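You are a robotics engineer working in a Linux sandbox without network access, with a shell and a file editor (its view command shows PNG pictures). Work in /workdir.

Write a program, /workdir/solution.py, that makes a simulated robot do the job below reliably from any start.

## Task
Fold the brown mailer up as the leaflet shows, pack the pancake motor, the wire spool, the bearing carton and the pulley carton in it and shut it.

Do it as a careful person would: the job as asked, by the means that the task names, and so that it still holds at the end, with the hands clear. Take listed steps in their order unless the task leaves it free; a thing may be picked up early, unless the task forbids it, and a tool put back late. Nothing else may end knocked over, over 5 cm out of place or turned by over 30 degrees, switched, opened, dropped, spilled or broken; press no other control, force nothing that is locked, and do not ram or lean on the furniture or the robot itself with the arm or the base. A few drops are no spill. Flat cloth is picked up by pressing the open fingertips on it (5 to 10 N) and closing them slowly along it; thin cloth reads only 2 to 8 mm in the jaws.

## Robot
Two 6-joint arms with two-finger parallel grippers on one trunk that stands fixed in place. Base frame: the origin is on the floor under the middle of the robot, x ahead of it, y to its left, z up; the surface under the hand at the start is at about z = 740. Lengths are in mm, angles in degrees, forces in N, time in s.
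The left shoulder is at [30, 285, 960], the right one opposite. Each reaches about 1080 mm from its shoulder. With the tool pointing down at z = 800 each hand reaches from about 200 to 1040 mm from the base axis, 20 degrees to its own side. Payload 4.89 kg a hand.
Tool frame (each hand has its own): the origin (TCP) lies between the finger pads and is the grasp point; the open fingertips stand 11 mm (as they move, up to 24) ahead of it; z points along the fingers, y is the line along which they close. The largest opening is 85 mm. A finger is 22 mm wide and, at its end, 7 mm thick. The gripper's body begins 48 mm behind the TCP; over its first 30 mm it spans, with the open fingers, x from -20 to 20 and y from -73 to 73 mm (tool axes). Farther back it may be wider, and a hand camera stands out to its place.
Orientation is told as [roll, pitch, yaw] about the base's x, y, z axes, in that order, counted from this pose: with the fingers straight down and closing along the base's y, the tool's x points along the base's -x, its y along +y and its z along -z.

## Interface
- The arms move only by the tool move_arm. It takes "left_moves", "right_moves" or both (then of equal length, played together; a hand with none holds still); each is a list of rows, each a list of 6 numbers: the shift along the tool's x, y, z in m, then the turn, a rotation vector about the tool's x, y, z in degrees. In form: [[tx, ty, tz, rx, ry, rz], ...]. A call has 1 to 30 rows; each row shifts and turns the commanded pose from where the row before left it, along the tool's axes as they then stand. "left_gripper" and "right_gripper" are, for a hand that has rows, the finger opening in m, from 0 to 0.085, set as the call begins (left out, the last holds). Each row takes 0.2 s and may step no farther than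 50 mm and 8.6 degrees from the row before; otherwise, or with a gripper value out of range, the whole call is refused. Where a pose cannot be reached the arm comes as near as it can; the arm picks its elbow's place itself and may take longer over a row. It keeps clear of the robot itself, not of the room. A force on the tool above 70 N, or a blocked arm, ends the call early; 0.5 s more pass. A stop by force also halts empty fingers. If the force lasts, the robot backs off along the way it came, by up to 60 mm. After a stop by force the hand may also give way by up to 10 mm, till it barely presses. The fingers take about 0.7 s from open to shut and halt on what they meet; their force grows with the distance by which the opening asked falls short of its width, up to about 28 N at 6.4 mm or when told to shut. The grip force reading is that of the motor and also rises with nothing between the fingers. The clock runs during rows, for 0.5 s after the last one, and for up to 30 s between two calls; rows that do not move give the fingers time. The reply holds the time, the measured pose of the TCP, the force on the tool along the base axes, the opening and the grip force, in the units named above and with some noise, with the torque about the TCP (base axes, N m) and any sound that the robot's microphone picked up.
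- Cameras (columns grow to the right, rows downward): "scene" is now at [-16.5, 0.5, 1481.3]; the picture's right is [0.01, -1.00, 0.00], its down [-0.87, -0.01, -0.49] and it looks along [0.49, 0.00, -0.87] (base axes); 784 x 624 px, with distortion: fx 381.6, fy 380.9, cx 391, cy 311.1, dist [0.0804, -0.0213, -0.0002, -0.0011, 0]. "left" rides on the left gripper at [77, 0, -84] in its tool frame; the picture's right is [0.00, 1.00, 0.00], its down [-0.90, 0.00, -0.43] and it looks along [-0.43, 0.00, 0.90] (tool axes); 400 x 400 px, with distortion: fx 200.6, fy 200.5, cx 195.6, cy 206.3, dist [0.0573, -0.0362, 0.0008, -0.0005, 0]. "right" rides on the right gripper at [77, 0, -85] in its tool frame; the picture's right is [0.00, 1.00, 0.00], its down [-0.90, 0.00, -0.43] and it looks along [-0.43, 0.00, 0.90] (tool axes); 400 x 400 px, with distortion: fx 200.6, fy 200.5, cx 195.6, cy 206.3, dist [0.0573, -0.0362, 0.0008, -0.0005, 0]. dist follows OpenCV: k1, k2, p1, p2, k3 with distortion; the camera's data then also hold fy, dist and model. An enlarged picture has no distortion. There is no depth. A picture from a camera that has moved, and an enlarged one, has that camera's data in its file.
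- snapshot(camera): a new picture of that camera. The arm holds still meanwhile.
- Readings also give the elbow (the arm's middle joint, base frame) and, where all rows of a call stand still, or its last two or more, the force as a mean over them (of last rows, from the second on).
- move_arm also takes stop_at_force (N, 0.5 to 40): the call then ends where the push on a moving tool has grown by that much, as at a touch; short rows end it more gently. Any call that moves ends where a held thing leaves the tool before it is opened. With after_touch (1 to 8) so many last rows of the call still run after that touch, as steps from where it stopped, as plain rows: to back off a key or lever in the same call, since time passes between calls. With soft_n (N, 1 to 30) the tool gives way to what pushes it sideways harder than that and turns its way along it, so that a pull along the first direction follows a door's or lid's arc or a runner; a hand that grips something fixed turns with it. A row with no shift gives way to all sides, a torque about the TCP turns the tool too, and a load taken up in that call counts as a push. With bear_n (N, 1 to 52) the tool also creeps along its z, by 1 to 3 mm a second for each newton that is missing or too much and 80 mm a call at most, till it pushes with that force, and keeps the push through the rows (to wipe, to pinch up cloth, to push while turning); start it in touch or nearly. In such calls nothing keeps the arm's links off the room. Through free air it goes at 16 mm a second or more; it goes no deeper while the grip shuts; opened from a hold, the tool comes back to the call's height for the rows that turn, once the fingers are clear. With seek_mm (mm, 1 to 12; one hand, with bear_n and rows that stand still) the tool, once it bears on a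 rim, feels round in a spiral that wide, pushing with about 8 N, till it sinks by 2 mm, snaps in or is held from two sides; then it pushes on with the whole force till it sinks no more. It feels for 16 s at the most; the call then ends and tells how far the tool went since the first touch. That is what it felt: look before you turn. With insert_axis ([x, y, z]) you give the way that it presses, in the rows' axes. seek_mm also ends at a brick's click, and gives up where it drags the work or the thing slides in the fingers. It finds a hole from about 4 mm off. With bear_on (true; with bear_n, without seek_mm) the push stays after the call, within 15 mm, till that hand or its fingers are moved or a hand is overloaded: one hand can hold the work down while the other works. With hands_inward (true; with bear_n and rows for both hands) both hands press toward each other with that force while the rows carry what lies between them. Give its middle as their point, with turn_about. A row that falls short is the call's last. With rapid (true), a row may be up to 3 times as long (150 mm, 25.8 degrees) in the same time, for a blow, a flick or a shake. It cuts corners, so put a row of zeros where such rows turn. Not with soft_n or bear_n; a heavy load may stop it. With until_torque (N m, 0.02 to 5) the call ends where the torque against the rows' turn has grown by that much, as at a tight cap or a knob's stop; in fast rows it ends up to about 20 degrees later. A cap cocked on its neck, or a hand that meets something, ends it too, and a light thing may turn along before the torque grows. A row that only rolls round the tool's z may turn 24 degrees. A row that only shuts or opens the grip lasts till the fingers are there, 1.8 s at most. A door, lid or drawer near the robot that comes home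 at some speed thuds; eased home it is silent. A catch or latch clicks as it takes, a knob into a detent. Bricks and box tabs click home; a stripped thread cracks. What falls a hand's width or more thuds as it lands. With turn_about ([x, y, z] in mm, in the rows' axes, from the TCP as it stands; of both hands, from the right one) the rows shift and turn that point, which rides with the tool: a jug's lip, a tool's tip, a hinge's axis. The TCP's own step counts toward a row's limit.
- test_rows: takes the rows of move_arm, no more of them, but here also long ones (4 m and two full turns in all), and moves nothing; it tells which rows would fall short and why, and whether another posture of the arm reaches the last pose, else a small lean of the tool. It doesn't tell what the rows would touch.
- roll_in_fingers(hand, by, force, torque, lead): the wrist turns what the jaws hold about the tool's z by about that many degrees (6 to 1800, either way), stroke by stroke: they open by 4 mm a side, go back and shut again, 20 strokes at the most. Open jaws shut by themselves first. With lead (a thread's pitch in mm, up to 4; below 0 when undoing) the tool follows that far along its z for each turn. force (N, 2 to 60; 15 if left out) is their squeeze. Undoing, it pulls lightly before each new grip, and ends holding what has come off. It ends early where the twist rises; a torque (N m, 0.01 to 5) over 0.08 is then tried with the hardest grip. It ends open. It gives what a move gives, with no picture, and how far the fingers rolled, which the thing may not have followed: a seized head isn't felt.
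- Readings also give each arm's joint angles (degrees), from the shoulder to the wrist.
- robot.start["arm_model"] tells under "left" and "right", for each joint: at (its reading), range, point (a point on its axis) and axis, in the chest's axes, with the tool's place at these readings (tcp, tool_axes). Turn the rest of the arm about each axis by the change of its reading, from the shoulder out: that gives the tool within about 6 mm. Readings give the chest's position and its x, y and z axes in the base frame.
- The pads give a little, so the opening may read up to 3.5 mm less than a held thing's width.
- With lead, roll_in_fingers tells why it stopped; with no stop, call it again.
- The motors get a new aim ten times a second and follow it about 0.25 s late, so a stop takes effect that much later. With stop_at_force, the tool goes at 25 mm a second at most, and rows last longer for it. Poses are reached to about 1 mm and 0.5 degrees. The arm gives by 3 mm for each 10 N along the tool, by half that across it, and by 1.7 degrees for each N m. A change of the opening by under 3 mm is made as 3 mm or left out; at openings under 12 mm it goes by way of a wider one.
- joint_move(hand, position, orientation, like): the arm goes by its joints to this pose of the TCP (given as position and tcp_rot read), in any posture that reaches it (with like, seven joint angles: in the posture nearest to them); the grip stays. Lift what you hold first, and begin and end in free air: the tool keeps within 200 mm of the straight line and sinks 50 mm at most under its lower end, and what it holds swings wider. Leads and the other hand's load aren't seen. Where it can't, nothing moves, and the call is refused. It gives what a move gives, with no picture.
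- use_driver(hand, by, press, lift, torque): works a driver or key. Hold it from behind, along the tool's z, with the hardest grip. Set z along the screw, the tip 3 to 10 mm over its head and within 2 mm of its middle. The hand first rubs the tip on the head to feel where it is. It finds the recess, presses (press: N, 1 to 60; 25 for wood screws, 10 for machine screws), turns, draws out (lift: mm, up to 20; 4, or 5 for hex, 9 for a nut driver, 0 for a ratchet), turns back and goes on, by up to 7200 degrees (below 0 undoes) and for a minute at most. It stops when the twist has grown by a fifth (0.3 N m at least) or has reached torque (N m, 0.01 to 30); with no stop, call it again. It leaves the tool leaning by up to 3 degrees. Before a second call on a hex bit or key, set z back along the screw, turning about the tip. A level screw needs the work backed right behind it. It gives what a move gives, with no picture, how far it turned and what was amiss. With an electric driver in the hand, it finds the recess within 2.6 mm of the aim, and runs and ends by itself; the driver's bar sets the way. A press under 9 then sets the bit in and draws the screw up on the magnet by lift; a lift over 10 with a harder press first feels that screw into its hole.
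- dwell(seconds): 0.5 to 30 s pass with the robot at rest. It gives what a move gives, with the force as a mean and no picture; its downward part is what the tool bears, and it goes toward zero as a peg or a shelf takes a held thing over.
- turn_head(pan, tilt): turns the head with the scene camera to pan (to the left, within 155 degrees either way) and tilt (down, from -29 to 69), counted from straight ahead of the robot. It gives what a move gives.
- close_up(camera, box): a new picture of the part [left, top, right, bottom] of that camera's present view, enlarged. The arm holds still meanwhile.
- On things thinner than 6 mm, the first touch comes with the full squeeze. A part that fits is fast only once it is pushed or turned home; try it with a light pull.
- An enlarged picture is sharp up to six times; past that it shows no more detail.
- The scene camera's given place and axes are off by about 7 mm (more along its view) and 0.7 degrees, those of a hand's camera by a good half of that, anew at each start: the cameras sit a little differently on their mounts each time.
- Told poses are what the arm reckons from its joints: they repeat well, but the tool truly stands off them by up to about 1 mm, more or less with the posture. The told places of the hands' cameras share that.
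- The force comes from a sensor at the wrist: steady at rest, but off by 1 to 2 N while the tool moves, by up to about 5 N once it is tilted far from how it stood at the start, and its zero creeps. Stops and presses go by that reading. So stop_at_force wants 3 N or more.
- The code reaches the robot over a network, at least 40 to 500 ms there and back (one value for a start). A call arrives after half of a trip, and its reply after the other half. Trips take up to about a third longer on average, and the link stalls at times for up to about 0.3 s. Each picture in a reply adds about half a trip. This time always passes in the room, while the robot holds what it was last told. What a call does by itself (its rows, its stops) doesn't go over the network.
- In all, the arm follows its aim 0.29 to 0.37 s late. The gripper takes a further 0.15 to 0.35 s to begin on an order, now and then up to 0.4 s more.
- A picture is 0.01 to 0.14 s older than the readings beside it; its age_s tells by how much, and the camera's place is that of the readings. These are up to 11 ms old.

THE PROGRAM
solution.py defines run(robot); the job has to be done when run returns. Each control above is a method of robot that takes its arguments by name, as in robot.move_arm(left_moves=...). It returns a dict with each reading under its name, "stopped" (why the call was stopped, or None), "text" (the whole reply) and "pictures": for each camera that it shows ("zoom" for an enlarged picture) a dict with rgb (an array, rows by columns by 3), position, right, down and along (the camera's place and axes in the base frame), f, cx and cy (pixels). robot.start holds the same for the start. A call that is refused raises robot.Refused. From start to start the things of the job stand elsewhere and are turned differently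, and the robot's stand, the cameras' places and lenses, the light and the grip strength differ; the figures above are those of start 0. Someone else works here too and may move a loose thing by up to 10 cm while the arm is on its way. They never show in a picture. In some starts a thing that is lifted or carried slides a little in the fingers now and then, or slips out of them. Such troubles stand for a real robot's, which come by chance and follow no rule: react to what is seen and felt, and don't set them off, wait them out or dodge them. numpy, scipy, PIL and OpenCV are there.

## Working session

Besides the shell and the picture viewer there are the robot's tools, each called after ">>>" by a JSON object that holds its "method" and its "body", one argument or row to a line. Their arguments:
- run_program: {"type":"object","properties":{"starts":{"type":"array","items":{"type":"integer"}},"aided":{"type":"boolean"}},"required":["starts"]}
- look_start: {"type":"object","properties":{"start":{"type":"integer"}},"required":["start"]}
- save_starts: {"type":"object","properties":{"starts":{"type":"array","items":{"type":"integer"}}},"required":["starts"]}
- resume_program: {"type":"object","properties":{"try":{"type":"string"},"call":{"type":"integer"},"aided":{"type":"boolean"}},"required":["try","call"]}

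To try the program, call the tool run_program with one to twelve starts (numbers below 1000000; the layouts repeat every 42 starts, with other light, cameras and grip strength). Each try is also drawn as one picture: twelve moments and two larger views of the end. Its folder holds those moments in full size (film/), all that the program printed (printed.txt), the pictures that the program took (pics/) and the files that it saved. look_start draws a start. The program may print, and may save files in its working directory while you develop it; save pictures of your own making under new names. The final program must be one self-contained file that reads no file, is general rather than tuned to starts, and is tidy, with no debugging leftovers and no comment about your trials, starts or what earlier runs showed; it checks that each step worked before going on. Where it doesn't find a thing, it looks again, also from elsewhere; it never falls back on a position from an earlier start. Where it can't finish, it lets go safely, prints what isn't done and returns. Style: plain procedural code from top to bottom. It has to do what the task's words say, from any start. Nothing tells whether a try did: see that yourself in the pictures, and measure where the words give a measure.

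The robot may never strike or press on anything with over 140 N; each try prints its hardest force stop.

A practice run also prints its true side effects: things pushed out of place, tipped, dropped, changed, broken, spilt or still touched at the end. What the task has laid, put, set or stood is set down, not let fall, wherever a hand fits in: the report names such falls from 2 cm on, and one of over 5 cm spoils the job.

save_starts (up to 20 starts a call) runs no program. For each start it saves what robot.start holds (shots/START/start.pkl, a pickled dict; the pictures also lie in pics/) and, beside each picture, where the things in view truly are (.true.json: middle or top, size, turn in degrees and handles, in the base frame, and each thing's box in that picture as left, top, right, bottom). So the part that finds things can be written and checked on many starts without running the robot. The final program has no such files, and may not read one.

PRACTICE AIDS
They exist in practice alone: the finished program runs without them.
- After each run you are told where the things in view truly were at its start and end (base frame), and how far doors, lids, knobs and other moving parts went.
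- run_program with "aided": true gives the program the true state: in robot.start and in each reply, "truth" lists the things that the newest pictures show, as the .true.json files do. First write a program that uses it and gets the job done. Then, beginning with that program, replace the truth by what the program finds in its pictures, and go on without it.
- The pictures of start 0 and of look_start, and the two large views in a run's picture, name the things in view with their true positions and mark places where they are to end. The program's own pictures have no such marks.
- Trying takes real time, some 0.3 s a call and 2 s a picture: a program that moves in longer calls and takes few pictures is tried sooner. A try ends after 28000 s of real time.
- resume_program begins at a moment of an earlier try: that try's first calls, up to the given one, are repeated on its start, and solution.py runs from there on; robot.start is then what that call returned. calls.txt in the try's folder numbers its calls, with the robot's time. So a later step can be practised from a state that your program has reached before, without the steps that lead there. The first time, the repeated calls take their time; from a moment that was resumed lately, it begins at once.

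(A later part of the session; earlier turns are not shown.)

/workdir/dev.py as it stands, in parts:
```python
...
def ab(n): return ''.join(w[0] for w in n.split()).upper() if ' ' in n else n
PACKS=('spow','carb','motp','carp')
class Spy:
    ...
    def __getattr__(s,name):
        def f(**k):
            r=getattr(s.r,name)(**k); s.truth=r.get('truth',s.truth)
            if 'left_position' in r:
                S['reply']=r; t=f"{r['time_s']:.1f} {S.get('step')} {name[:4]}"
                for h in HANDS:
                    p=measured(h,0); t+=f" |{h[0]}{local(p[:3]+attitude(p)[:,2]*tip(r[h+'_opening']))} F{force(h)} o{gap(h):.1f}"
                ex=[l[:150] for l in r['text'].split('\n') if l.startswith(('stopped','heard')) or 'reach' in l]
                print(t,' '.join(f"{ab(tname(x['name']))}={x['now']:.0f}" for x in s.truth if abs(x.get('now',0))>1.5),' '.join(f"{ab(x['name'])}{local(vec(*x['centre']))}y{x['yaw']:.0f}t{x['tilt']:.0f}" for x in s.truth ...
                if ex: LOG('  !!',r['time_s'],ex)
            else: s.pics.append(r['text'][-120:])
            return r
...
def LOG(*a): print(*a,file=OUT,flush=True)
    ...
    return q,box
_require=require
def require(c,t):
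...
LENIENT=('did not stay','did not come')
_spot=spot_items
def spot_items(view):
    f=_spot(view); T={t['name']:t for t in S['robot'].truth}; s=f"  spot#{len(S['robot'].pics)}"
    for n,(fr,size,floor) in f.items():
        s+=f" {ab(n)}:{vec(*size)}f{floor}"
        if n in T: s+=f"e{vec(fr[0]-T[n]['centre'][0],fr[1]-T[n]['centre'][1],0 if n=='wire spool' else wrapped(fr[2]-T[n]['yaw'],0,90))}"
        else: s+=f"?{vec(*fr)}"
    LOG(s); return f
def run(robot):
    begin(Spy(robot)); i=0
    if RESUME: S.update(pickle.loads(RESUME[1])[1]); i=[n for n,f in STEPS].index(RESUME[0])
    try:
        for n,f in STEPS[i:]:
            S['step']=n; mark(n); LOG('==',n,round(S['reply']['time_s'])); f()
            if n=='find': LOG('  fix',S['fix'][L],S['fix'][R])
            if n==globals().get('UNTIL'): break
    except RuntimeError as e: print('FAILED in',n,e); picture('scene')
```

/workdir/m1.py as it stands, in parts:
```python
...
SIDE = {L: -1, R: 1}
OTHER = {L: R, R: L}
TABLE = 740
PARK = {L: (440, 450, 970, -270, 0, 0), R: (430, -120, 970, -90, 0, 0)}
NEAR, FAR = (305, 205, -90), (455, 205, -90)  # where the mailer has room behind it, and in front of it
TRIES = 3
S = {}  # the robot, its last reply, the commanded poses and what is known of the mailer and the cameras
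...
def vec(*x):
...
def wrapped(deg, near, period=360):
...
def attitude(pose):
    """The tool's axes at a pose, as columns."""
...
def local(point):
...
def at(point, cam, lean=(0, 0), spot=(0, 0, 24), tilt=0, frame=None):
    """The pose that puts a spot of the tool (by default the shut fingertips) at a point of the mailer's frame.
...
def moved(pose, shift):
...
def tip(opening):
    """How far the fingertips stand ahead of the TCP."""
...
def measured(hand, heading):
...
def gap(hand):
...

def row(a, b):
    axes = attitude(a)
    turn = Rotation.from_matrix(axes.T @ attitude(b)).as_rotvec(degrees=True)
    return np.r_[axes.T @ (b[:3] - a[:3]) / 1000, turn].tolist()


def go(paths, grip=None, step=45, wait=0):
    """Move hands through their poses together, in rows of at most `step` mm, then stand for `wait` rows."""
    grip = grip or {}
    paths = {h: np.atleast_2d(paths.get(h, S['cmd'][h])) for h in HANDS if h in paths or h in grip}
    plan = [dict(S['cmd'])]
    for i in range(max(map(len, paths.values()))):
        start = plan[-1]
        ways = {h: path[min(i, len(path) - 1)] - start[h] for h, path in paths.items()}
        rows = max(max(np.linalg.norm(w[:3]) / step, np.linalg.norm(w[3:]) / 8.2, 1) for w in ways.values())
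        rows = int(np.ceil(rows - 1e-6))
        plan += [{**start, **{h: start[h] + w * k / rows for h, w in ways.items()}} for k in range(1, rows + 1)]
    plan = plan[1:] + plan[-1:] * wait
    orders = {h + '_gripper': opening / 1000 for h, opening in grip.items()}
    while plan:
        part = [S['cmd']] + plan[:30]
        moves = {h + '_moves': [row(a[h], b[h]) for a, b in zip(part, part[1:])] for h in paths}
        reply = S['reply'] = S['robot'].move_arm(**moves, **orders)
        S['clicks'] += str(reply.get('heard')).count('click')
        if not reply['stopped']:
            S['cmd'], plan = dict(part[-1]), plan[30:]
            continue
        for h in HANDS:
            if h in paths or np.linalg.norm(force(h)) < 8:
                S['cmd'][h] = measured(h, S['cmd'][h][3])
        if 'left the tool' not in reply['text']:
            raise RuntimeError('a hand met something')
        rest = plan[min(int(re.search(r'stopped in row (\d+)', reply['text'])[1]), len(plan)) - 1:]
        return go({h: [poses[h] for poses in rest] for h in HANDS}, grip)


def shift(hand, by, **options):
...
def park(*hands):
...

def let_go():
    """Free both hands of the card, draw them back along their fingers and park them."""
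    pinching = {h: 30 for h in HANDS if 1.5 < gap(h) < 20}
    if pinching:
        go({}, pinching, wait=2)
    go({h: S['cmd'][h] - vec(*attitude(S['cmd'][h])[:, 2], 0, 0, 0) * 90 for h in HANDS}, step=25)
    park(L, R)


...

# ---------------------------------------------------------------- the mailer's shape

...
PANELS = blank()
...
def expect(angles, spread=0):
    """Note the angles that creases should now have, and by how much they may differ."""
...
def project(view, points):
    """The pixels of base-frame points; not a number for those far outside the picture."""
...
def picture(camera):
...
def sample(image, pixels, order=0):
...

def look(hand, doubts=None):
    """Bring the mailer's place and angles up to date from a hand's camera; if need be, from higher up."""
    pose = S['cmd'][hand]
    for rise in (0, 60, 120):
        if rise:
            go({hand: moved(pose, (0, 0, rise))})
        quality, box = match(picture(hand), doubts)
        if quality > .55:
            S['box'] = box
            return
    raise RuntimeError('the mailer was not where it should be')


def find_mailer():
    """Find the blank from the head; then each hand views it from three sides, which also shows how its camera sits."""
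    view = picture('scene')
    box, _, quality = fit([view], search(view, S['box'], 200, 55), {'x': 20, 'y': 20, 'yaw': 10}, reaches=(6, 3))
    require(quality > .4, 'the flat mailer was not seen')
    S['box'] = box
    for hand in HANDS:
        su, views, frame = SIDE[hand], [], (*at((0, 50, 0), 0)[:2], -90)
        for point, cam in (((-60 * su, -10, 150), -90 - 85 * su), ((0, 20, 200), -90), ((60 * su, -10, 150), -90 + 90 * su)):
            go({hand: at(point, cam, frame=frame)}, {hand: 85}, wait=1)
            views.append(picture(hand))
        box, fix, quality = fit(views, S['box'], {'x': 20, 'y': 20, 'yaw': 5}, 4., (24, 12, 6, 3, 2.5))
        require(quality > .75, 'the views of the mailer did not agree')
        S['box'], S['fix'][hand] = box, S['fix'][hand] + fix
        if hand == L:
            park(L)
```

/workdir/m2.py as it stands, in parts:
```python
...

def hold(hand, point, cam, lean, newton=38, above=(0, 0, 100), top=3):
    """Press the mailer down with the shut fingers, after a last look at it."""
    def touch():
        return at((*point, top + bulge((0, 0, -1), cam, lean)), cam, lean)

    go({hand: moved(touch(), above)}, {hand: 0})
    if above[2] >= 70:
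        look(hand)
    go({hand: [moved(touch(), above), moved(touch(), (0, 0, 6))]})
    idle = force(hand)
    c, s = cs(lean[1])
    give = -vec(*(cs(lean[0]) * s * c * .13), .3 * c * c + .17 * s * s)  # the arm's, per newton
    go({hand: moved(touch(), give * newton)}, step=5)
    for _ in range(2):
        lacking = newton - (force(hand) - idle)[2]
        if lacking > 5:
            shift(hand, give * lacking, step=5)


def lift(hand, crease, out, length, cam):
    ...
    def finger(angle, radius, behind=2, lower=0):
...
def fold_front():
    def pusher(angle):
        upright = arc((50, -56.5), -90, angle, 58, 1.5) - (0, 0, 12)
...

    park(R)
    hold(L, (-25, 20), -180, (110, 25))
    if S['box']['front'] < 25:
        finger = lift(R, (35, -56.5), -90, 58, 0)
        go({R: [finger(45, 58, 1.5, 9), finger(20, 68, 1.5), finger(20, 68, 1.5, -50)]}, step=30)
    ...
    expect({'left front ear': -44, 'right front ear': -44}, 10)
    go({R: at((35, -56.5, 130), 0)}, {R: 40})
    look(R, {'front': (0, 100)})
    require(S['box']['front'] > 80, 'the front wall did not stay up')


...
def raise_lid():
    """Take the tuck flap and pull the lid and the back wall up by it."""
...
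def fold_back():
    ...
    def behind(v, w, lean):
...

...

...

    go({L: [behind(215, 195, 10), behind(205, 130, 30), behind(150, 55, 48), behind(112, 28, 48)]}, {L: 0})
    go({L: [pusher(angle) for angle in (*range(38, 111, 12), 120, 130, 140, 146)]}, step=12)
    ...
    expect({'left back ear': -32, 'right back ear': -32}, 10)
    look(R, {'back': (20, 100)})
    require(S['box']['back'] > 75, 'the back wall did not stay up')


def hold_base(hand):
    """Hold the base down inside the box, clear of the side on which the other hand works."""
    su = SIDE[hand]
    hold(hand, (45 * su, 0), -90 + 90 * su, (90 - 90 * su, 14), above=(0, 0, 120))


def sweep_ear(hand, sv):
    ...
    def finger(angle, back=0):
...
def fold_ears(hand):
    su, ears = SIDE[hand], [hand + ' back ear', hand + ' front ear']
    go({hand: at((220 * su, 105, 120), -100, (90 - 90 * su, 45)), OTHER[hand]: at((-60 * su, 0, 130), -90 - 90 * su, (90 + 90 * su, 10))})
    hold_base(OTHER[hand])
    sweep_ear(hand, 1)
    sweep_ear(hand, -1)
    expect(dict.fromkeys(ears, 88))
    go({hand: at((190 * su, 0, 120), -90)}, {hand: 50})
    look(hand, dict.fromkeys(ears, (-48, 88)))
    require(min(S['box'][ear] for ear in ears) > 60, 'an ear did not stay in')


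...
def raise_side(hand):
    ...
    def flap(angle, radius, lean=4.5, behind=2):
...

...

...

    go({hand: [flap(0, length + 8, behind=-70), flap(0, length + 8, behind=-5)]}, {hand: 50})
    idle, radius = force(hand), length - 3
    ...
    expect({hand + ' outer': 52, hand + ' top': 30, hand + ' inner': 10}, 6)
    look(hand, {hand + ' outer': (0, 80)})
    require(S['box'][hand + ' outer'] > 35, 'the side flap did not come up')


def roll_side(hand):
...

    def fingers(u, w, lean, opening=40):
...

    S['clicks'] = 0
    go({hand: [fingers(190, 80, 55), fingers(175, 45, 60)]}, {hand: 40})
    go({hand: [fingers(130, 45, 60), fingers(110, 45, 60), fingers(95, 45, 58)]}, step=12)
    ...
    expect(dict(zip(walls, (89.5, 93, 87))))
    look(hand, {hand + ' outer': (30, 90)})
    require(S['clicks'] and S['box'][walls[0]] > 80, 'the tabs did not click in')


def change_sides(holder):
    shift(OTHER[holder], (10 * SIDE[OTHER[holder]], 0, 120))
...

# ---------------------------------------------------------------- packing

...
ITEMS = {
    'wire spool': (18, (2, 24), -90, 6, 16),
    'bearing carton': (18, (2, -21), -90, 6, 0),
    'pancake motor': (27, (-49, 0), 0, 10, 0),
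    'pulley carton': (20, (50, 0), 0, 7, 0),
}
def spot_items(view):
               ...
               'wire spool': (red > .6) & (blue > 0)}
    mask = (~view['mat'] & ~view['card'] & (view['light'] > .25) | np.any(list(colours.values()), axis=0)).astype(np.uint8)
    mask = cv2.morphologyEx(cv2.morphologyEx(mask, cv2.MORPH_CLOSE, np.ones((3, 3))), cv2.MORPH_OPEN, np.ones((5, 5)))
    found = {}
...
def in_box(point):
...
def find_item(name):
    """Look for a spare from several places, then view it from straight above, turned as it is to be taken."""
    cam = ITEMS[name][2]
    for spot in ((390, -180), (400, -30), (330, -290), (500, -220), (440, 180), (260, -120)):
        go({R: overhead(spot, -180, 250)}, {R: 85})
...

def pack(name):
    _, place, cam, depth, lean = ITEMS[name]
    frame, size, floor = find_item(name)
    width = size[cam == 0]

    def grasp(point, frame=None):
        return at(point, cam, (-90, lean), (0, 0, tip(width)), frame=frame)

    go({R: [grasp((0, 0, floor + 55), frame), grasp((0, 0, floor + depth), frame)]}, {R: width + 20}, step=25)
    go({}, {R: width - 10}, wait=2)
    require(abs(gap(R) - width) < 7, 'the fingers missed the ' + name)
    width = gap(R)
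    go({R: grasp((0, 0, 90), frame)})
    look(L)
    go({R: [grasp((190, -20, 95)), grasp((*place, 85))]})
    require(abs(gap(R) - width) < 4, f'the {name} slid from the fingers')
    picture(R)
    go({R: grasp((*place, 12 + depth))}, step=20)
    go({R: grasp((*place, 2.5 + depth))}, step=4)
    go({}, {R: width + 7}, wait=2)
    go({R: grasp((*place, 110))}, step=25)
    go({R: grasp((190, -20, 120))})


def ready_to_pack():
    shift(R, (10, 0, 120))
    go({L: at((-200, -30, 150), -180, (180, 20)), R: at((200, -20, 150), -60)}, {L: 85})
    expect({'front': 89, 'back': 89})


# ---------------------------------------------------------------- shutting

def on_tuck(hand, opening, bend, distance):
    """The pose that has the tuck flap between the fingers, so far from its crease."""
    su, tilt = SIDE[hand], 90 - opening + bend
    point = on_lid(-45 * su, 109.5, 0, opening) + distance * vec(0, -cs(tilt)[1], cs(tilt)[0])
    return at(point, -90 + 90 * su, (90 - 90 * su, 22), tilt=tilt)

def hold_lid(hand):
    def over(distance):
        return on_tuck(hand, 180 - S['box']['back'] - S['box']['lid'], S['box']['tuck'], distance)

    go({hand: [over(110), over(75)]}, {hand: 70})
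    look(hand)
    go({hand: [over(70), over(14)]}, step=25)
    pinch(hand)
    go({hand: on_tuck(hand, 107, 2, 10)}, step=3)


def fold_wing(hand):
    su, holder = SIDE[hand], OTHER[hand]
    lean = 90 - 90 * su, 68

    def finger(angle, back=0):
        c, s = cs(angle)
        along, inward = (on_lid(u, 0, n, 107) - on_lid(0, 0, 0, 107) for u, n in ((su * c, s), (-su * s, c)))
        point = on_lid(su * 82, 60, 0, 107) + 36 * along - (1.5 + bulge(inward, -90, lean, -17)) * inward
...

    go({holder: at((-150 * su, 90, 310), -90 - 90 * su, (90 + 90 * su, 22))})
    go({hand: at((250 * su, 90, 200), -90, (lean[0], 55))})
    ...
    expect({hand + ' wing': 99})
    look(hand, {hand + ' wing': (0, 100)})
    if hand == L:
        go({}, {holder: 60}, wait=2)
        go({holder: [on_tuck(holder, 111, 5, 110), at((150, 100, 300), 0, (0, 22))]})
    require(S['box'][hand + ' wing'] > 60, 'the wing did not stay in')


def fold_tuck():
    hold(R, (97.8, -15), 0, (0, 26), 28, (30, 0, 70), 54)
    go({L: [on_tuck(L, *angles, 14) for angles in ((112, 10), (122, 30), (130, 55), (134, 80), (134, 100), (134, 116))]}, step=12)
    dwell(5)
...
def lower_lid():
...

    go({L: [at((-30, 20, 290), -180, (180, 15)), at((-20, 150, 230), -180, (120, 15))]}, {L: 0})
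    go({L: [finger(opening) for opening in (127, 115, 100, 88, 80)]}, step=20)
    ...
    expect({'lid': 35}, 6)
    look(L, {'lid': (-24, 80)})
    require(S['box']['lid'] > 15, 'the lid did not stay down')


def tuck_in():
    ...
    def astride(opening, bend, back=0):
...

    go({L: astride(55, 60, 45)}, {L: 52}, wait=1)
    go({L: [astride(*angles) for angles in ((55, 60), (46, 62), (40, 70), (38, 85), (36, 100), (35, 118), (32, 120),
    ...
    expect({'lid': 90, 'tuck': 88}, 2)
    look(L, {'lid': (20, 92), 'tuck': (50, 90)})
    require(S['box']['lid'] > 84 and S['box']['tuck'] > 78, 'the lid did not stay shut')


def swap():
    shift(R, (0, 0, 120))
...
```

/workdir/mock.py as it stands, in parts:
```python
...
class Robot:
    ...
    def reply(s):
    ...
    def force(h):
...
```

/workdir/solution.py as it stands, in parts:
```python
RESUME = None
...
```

View /workdir/tmp/s.png

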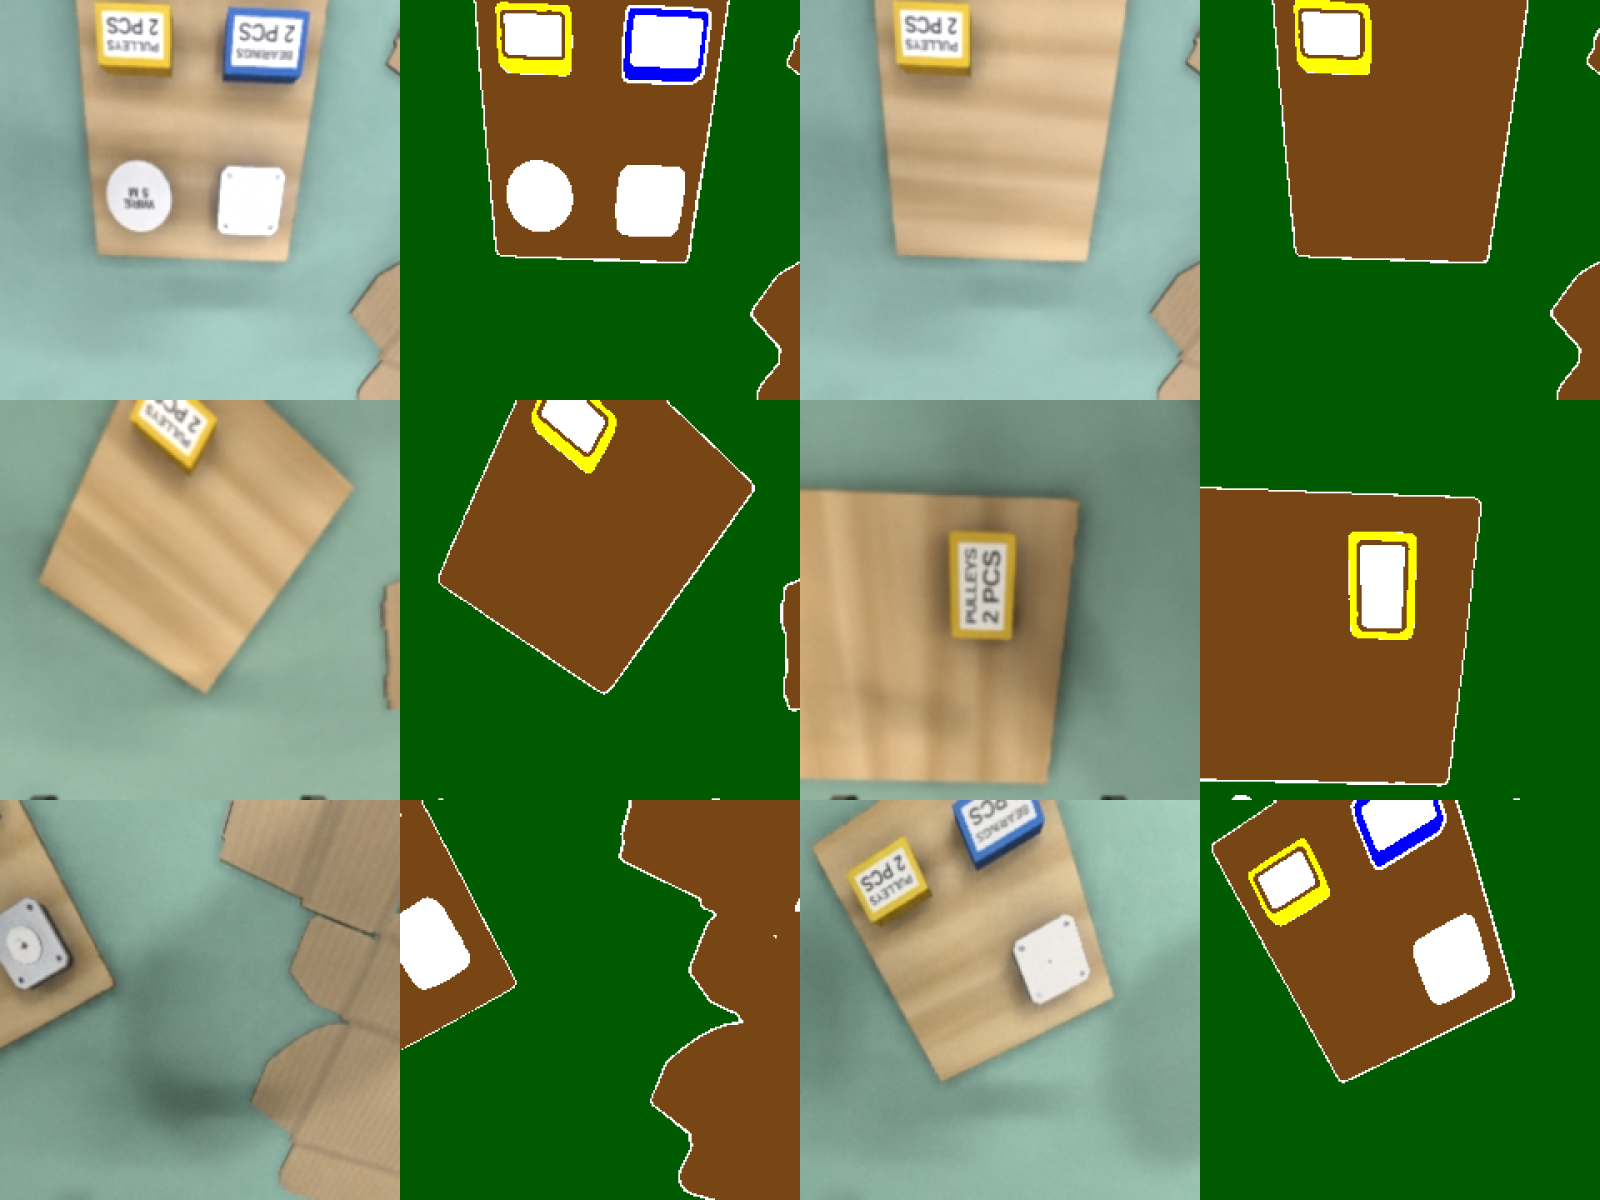

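```bash
cd /workdir && python3 - <<'E'
def sub(s,a,b,n=1):
    assert s.count(a)>=1,a
    assert n==0 or s.count(a)==n,(a,s.count(a))
    return s.replace(a,b)
s=open('m1.py').read()
s=sub(s,"""        if 'left the tool' not in reply['text']:
            raise RuntimeError('a hand met something')
""","""        require('left the tool' in reply['text'], 'a hand met something')
        require(not S['load'] or loaded(), 'it slipped from the fingers')
""")
s=sub(s,"""def row(a, b):""","""def loaded():
    \"\"\"Whether the right hand still has the spare that it took.\"\"\"
    return bool(S['load']) and abs(gap(R) - S['load']) < 4


def require(condition, trouble):
    if not condition:
        raise RuntimeError(trouble)


def row(a, b):""")
a=s.index("def let_go():");b=s.index("# ---------------------------------------------------------------- the mailer's shape")
s=s[:a]+s[b:]
s=sub(s,"""def look(hand, doubts=None):
    \"\"\"Bring the mailer's place and angles up to date from a hand's camera; if need be, from higher up.\"\"\"
""","""def look(hand, doubts=None):
    \"\"\"Bring the mailer's place and angles up to date from a hand's camera; if need be, from higher up.\"\"\"
""")
s=sub(s,"""def find_mailer():""","""def verify(hand, least, trouble):
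    \"\"\"Look at the creases that this step was to fold and require that they stand at the least angle.\"\"\"
    look(hand, S['doubts'])
    require(min(S['box'][name] for name in S['doubts']) > least, trouble)


def find_mailer():""")
open('m1.py','w').write(s)

s=open('m2.py').read()
s=sub(s,"""def hold(hand, point, cam, lean, newton=38, above=(0, 0, 100), top=3):""","""def hold(hand, point, cam, lean, newton=38, above=(0, 0, 100), top=3):""")
s=sub(s,"""            shift(hand, give * lacking, step=5)
""","""            shift(hand, give * lacking, step=5)
    require(newton - 15 < (force(hand) - idle)[2] < newton + 20, 'the hand did not come down on the mailer')
""")
s=sub(s,"""    park(R)
    hold(L, (-25""","""    S['doubts'] = {'front': (0, 100)}
    park(R)
    hold(L, (-25""")
s=sub(s,"""    look(R, {'front': (0, 100)})
    require(S['box']['front'] > 80, 'the front wall did not stay up')
""","""    verify(R, 80, 'the front wall did not stay up')
""")
s=sub(s,"""    go({L: [behind(215, 195, 10)""","""    S['doubts'] = {'back': (0, 100)}
    if S['box']['back'] < 50:
        raise_lid()
    else:
        hold(R, (10, -10), -90, (-75, 18))
    go({L: [behind(215, 195, 10)""")
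s=sub(s,"""    look(R, {'back': (20, 100)})
    require(S['box']['back'] > 75, 'the back wall did not stay up')
""","""    verify(R, 75, 'the back wall did not stay up')
""")
s=sub(s,"""def hold_base(hand):
    \"\"\"Hold the base down inside the box, clear of the side on which the other hand works.\"\"\"
    su = SIDE[hand]
    hold(hand, (45 * su, 0), -90 + 90 * su, (90 - 90 * su, 14), above=(0, 0, 120))
""","""def hold_base(hand, other):
    \"\"\"Unless this hand does so already, let it hold the base down in the box while the other goes to a pose.\"\"\"
    su = SIDE[hand]
    if S['holder'] == (hand, 'base'):
        return
    if S['holder']:
        shift(S['holder'][0], (0, 0, 120))
    go({OTHER[hand]: other, hand: at((55 * su, 0, 130), -90 + 90 * su, (90 - 90 * su, 10))})
    hold(hand, (45 * su, 0), -90 + 90 * su, (90 - 90 * su, 14), above=(0, 0, 120))
    S['holder'] = hand, 'base'
""")
s=sub(s,"""    su, ears = SIDE[hand], [hand + ' back ear', hand + ' front ear']
    go({hand: at((220 * su, 105, 120), -100, (90 - 90 * su, 45)), OTHER[hand]: at((-60 * su, 0, 130), -90 - 90 * su, (90 + 90 * su, 10))})
    hold_base(OTHER[hand])
""","""    su = SIDE[hand]
    S['doubts'] = {hand + ' back ear': (-48, 88), hand + ' front ear': (-48, 88)}
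    hold_base(OTHER[hand], at((220 * su, 105, 120), -100, (90 - 90 * su, 45)))
""")
s=sub(s,"""    expect(dict.fromkeys(ears, 88))""","""    expect(dict.fromkeys(S['doubts'], 88))""")
s=sub(s,"""    look(hand, dict.fromkeys(ears, (-48, 88)))
    require(min(S['box'][ear] for ear in ears) > 60, 'an ear did not stay in')
""","""    verify(hand, 60, 'an ear did not stay in')
""")
s=sub(s,"""    go({hand: [flap(0, length + 8, behind=-70)""","""    S['doubts'] = {hand + ' outer': (0, 80)}
    hold_base(OTHER[hand], at((215 * su, 0, 110), -90))
    go({hand: [flap(0, length + 8, behind=-70)""")
s=sub(s,"""    look(hand, {hand + ' outer': (0, 80)})
    require(S['box'][hand + ' outer'] > 35, 'the side flap did not come up')
""","""    verify(hand, 35, 'the side flap did not come up')
""")
s=sub(s,"""    S['clicks'] = 0
""","""    S['doubts'], S['clicks'] = {hand + ' outer': (30, 90)}, 0
    hold_base(OTHER[hand], fingers(190, 125, 45))
""")
s=sub(s,"""    look(hand, {hand + ' outer': (30, 90)})
    require(S['clicks'] and S['box'][walls[0]] > 80, 'the tabs did not click in')
""","""    verify(hand, 80, 'the side wall did not stay up')
    require(S['clicks'], 'the tabs did not click in')
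""")
a=s.index("def change_sides");b=s.index("# ---------------------------------------------------------------- packing")
s=s[:a]+s[b:]
s=sub(s,"""    mask = (~view['mat'] & ~view['card'] & (view['light'] > .25) | np.any(list(colours.values()), axis=0)).astype(np.uint8)
""","""    mask = (~view['mat'] & ~view['card'] & (view['light'] > .25)).astype(np.uint8)
    for colour in colours.values():
        for contour in cv2.findContours(colour.astype(np.uint8), cv2.RETR_EXTERNAL, cv2.CHAIN_APPROX_SIMPLE)[0]:
            cv2.fillConvexPoly(mask, cv2.convexHull(contour), 1)
""")
s=sub(s,"((390, -180), (400, -30), (330, -290), (500, -220), (440, 180), (260, -120))","((310, -180), (360, -30), (290, -280), (440, -200), (420, 190), (250, -80))")
a=s.index("def pack(name)");b=s.index("# ---------------------------------------------------------------- shutting")
s=s[:a]+'''def pack(name):
    height, place, cam, depth, lean = ITEMS[name]

    def grasp(point, frame=None):
        return at(point, cam, (-90, lean), (0, 0, tip(width)), frame=frame)

    S['doubts'] = {}
    if S['holder']:
        shift(S['holder'][0], (0, 0, 120))
        S['holder'] = None
    go({L: at((-200, -30, 150), -180, (180, 20)), R: at((200, -20, 150), -60)}, {L: 85})
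    frame, size, floor = find_item(name)
    later = [item[1] for item in list(ITEMS.values())[list(ITEMS).index(name) + 1:]]
    if in_box(frame[:2]) and all(np.hypot(*(local(vec(*frame))[:2] - other)) > 42 for other in later):
        return
    width = size[cam == 0]
    go({R: [grasp((0, 0, floor + 65), frame), grasp((0, 0, floor + depth), frame)]}, {R: width + 18}, step=25)
    go({}, {R: width - 11}, wait=2)
    require(abs(gap(R) - width) < 8, 'the fingers missed it')
    width = S['load'] = gap(R)
    clear = depth + (72 if in_box(frame[:2]) else 45)
    go({R: [grasp((0, 0, clear), frame), grasp((185, -10, clear))]})
    look(L)
    go({R: [grasp((160, -10, depth + 74)), grasp((*place, depth + 74))]})
    require(loaded(), 'it slipped from the fingers')
    go({R: grasp((*place, depth + 12))}, step=20)
    go({R: grasp((*place, depth + 2.5))}, step=4)
    S['load'] = None
    go({}, {R: width + 7}, wait=2)
    go({R: grasp((*place, 110))}, step=25)
    view = picture(R)
    top = np.array([at((place[0] + du, place[1] + dv, 3 + height), 0, spot=(0, 0, 0))[:3] for du in (-6, 0, 6) for dv in (-6, 0, 6)])
    require(sample(view['card'], project(view, top)).mean() < .5, 'it does not lie at its place')


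'''+s[b:]
s=sub(s,"""def hold_lid(hand):
""","""def hold_lid(hand):
    \"\"\"Hold the open lid by its tuck flap, unless this hand does so already.\"\"\"
""")
s=sub(s,"""    go({hand: [over(110), over(75)]}, {hand: 70})
""","""    if S['holder'] == (hand, 'lid'):
        return
    go({hand: [over(110), over(75)]}, {hand: 70})
""")
s=sub(s,"""    go({hand: on_tuck(hand, 107, 2, 10)}, step=3)
""","""    go({hand: on_tuck(hand, 107, 2, 10)}, step=3)
    S['holder'] = hand, 'lid'


def hold_wall():
    \"\"\"Hold the box by pressing on its right wall, unless the right hand does so already.\"\"\"
    if S['holder'] != (R, 'wall'):
        hold(R, (97.8, -15), 0, (0, 26), 28, (30, 0, 70), 54)
        S['holder'] = R, 'wall'
""")
s=sub(s,"""    go({holder: at((-150 * su, 90, 310)""","""    S['doubts'] = {hand + ' wing': (0, 100)}
    go({holder: at((-150 * su, 90, 310)""")
s=sub(s,"""    look(hand, {hand + ' wing': (0, 100)})
    if hand == L:
        go({}, {holder: 60}, wait=2)
        go({holder: [on_tuck(holder, 111, 5, 110), at((150, 100, 300), 0, (0, 22))]})
    require(S['box'][hand + ' wing'] > 60, 'the wing did not stay in')
""","""    verify(hand, 60, 'the wing did not stay in')
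    if holder == R:
        go({}, {R: 60}, wait=2)
        go({R: [on_tuck(R, 111, 5, 110), at((150, 100, 300), 0, (0, 22))]})
        S['holder'] = None
""")
s=sub(s,"""    hold(R, (97.8, -15), 0, (0, 26), 28, (30, 0, 70), 54)
    go({L: [on_tuck""","""    S['doubts'] = {'tuck': (0, 90)}
    hold_lid(L)
    hold_wall()
    go({L: [on_tuck""")
s=sub(s,"""    go({L: [at((-30, 20, 290)""","""    S['doubts'] = {'lid': (-24, 80)}
    hold_wall()
    go({L: [at((-30, 20, 290)""")
s=sub(s,"""    look(L, {'lid': (-24, 80)})
    require(S['box']['lid'] > 15, 'the lid did not stay down')
""","""    verify(L, 15, 'the lid did not stay down')
""")
s=sub(s,"""    go({L: astride(55, 60, 45)}""","""    S['doubts'] = {'lid': (20, 92), 'tuck': (50, 90)}
    hold_wall()
    go({L: astride(55, 60, 45)}""")
s=sub(s,"""    look(L, {'lid': (20, 92), 'tuck': (50, 90)})
    require(S['box']['lid'] > 84 and S['box']['tuck'] > 78, 'the lid did not stay shut')
""","""    verify(L, 80, 'the lid did not stay shut')
""")
s=sub(s,"""    go({R: at((35, -56.5, 130), 0)}, {R: 40})
    look(R)
    go({R: [at((35, -56.5, 90)""","""    S['doubts'] = {}
    go({R: at((35, -56.5, 130), 0)}, {R: 40})
    look(R)
    go({R: [at((35, -56.5, 90)""")
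a=s.index("def swap():")
s=s[:a]+'''# ---------------------------------------------------------------- the job

STEPS = [
    ('find the mailer', find_mailer),
    ('fold the front wall up', fold_front),
    ('make room behind the mailer', carry, NEAR),
    ('fold the back wall up', fold_back),
    ('make room in front of the mailer', carry, FAR),
    ('fold the left ears in', fold_ears, L),
    ('fold the right ears in', fold_ears, R),
    ('raise the right side wall', raise_side, R),
    ('roll the right side wall in', roll_side, R),
    ('raise the left side wall', raise_side, L),
    ('roll the left side wall in', roll_side, L),
    *[('pack the ' + name, pack, name) for name in ITEMS],
    ('fold the left wing in', fold_wing, L),
    ('fold the right wing in', fold_wing, R),
    ('fold the tuck flap', fold_tuck),
    ('lower the lid', lower_lid),
    ('tuck the lid in', tuck_in),
]


def begin(robot):
    S.update(robot=robot, reply=robot.start, holder=None, load=None, clicks=0, doubts={}, tint={},
             fix={camera: np.zeros(6) for camera in ('scene', *HANDS)},
             box={'x': 350, 'y': 150, 'yaw': -90, **dict.fromkeys(PANELS, 0)}, spread={'x': 10, 'y': 10, 'yaw': 4})
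    S['cmd'] = {hand: measured(hand, -180) for hand in HANDS}


def let_go():
    """Set down what is carried, free both hands of the card, draw them back along their fingers and park them."""
    if loaded():
        spot, heading = at((185, -10, 0), 0)[:2], S['cmd'][R][3]
        go({R: [moved(S['cmd'][R], (0, 0, 80)), vec(*spot, TABLE + 110, heading, 0, 0), vec(*spot, TABLE + 45, heading, 0, 0)]})
        go({R: vec(*spot, TABLE + 28, heading, 0, 0)}, step=4)
    S['holder'] = S['load'] = None
    pinching = {hand: gap(hand) + 12 for hand in HANDS if 1.5 < gap(hand) < 50}
    if pinching:
        go({}, pinching, wait=2)
    go({h: S['cmd'][h] - vec(*attitude(S['cmd'][h])[:, 2], 0, 0, 0) * 90 for h in HANDS if S['cmd'][h][2] < PARK[h][2] + 60}, step=25)
    park(L, R)


def survey():
    """After a mishap, see from above how the mailer now stands."""
    go({R: at((60, -70, 250), -90)}, {R: 85})
    look(R, S['doubts'])
    park(R)


def attempt(what, action, *arguments):
    try:
        action(*arguments)
        return True
    except (RuntimeError, S['robot'].Refused) as trouble:
        print(f'Trying to {what}: {trouble}.')
        return False


def run(robot):
    begin(robot)
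    for number, step in enumerate(STEPS):
        for tries_left in reversed(range(TRIES)):
            if attempt(*step):
                break
            attempt('let go', let_go) or attempt('let go', let_go)
            if not tries_left:
                print('Not done: ' + '; '.join(what for what, *_ in STEPS[number:]) + '.')
                return
            if number:
                attempt('see how the mailer stands', survey)
    attempt('let go', let_go) or attempt('let go', let_go)
    print('The mailer is folded, packed and shut.')
'''
open('m2.py','w').write(s)

s=open('dev.py').read()
a=s.index("_require=require")
s=s[:a]+'''_spot=spot_items
def spot_items(view):
    f=_spot(view); T={t['name']:t for t in S['robot'].truth}; s=f"  spot#{len(S['robot'].pics)}"
    for n,(fr,size,floor) in f.items():
        if S['step'][:2].upper()!=ab(n): continue
        s+=f" {vec(*size)}f{floor}"
        if n in T: s+=f"e{vec(fr[0]-T[n]['centre'][0],fr[1]-T[n]['centre'][1],0 if n=='wire spool' else wrapped(fr[2]-T[n]['yaw'],0,90))}"
        else: s+=f"?{vec(*fr)}"
    LOG(s); return f
def mark(name):
    pickle.dump((S['reply']['time_s'],{k:v for k,v in S.items() if k not in ('robot','reply')}),open(f'mark_{name}.pkl','wb'))
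SHORTS=dict(zip([s[0] for s in STEPS],globals().get('NAMES') or 'find front near back far earsL earsR sideR rollR sideL rollL ws bc pm pc wingL wingR tuck lid shut'.split()))
SEEN={}
class Until(Exception): pass
_attempt=attempt
def attempt(what,action,*a):
    n=SHORTS.get(what,what.split()[0]); 
    if S.get('step')==globals().get('UNTIL','') and n in SHORTS.values() and n!=S['step']: raise Until
    SEEN[n]=SEEN.get(n,0)+1; S['step']=n; mark(n+(str(SEEN[n]) if SEEN[n]>1 else '')); LOG('==',n,round(S['reply']['time_s']))
    def f(*a):
        try: action(*a)
        except RuntimeError as e:
            LOG('  FAIL',e,[f'{t.name}:{t.lineno}' for t in traceback.extract_tb(e.__traceback__)][1:-1]); picture('scene'); raise
    r=_attempt(what,f,*a)
    if n=='find': LOG('  fix',S['fix'][L],S['fix'][R])
    return r
_run,_begin=run,begin
def begin(robot):
    _begin(robot)
    if RESUME: S.update(pickle.loads(RESUME[1])[1]); S['step']=None
def run(robot):
    if RESUME: STEPS[:]=[('',lambda:0)]*(RESUME[0]!='find')+STEPS[list(SHORTS.values()).index(RESUME[0].rstrip('23')):]; SHORTS['']='resume'
    try: _run(Spy(robot))
    except Until: picture('scene')
'''
s=s.replace("PACKS=('spow','carb','motp','carp')","PACKS=('ws','bc','pm','pc')").replace("n=SHORTS.get(what,what.split()[0]); ","n=SHORTS.get(what) or what.split()[0]")
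s=s.replace("s.truth=r.get('truth',s.truth)","s.truth=r.get('truth') or s.truth")
open('dev.py','w').write(s)
E
./mk.py m1.py,m2.py,dev.py; python3 mock.py 8 > tmp/new.txt; cat tmp/new.txt | cut -c1-200
```

```text
   MOCK far 536 {'right body~lid': -32, 'right body~tuck': -33}
   MOCK earsL 619 {'left j2': 163, 'left self': -7}
   MOCK sideR 670 {'arms': (10, 'body', 'finger', 10)}
   MOCK rollR 693 {'right finger~right inner': -8}
   MOCK sideL 670 {'arms': (11, 'finger', 'body', 10)}
   MOCK rollL 693 {'left finger~left inner': -8}
   MOCK tuck 864 {'left cam~tuck': 2, 'left cam~left wing': -17}
   MOCK tuck 867 {'left cam~left wing': -5}
   MOCK shut 901 {'left body~tuck': -4}
   MOCK shut 903 {'left body~tuck': -7}
   MOCK shut 904 {'left finger~tuck': -14}
   MOCK shut 906 {'left body~tuck': -9}
   MOCK shut 908 {'left finger~tuck': -10}
The mailer is folded, packed and shut.
total time 543 calls 226
```

```bash
cd /workdir && cut -c1-160 tmp/base.txt; sed -n 619p solution.py; Q=1 python3 mock.py 8 | grep -B4 -A2 earsL | cut -c1-160; grep -n 'reach' runs/031*/moves.txt | cut -c1-100,200-400
```

```text
   MOCK earsL 605 {'left finger~left back ear': -1}
   MOCK earsL 605 {'left finger~left front ear': -1}
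   MOCK earsR 605 {'right finger~right back ear': 0}
   MOCK earsR 605 {'right finger~right front ear': -1}
   MOCK far 532 {'right body~lid': -31, 'right body~tuck': -34}
   MOCK rollL 678 {'left finger~left inner': -8}
   MOCK rollR 678 {'right finger~right inner': -8}
   MOCK shut 818 {'left body~tuck': -4}
   MOCK shut 820 {'left body~tuck': -7}
   MOCK shut 821 {'left finger~tuck': -14}
   MOCK shut 823 {'left body~tuck': -9}
   MOCK shut 825 {'left finger~tuck': -10}
   MOCK sideL 655 {'arms': (10, 'finger', 'body', 10)}
   MOCK sideR 655 {'arms': (10, 'body', 'finger', 10)}
   MOCK tuck 784 {'left cam~tuck': 2, 'left cam~left wing': -17}
   MOCK tuck 787 {'left cam~left wing': -5}
total time 540 calls 227
    go({hand: [moved(finger(-62, back), (0, sv * 24, 0)) for back in (110 if sv < 0 else 70, 0)] + [finger(-62)]}, {hand: 0})
  q 78 [-25.  34. 119. 118.  45. -40.] [ 41.  42.  98. 149.  79. -48.] (147, 'finger', 'finger', 5)
  q 79 [-27.  27. 147. 165.  43. -30.] [ 41.  42.  98. 149.  79. -48.] (92, 'finger', 'finger', 14)
  q 80 [-41.  10. 131. 111.  55. -51.] [ 41.  42.  98. 149.  79. -48.] (104, 'finger', 'finger', 0)
  q 81 [-31.   5. 159. 151.  62. -34.] [ 41.  42.  98. 149.  79. -48.] (140, 'finger', 'finger', 7)
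   MOCK earsL 619 {'left j2': 163, 'left self': -7}
  q 82 [-15.  18. 133. 126.  66. -20.] [ 41.  42.  98. 149.  79. -48.] (78, 'finger', 'body', 14)
  q 83 [-32.   0. 133. 112.  68. -37.] [ 41.  42.  98. 149.  79. -48.] (93, 'finger', 'body', 0)
```

```bash
cd /workdir && python3 - <<'E'
s=open('m2.py').read()
s=s.replace("""    go({hand: [moved(finger(-62, back), (0, sv * 24, 0)) for back in (110 if sv < 0 else 70, 0)] + [finger(-62)]}, {hand: 0})
""","""    go({hand: [moved(finger(-62, back), (0, 24 if sv > 0 else -9, 0)) for back in (75, 0)] + [finger(-62)]}, {hand: 0})
""")
open('m2.py','w').write(s)
E
./mk.py m1.py,m2.py,dev.py; for s in 8 5 6 7 1; do echo S$s; python3 mock.py $s | grep -v 'shut 90\|tuck 86\|roll. 693\|side. 670\|far 536\|The mailer'| cut -c1-200; done
```

```text
S8
   MOCK earsL 619 {'left j2': 160, 'left self': 8}
total time 543 calls 226
S5
   MOCK earsL 619 {'left leaflet': 0}
   MOCK earsL 619 {'left j2': 160, 'left self': 8}
total time 538 calls 226
S6
   MOCK earsL 619 {'left j2': 160, 'left self': 8}
total time 539 calls 226
S7
   MOCK earsL 619 {'left j2': 160, 'left self': 8}
total time 539 calls 226
S1
   MOCK earsL 619 {'left j2': 160, 'left self': 8}
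total time 540 calls 226
```

```bash
cd /workdir && sed -i 's/(0, 24 if sv > 0 else -9, 0)/(0, 18 if sv > 0 else -6, 0)/' m2.py && ./mk.py m1.py,m2.py,dev.py && python3 mock.py 5 | grep ears
```

```text
   MOCK earsL 619 {'left leaflet': 6}
   MOCK earsL 619 {'left self': 11}
```

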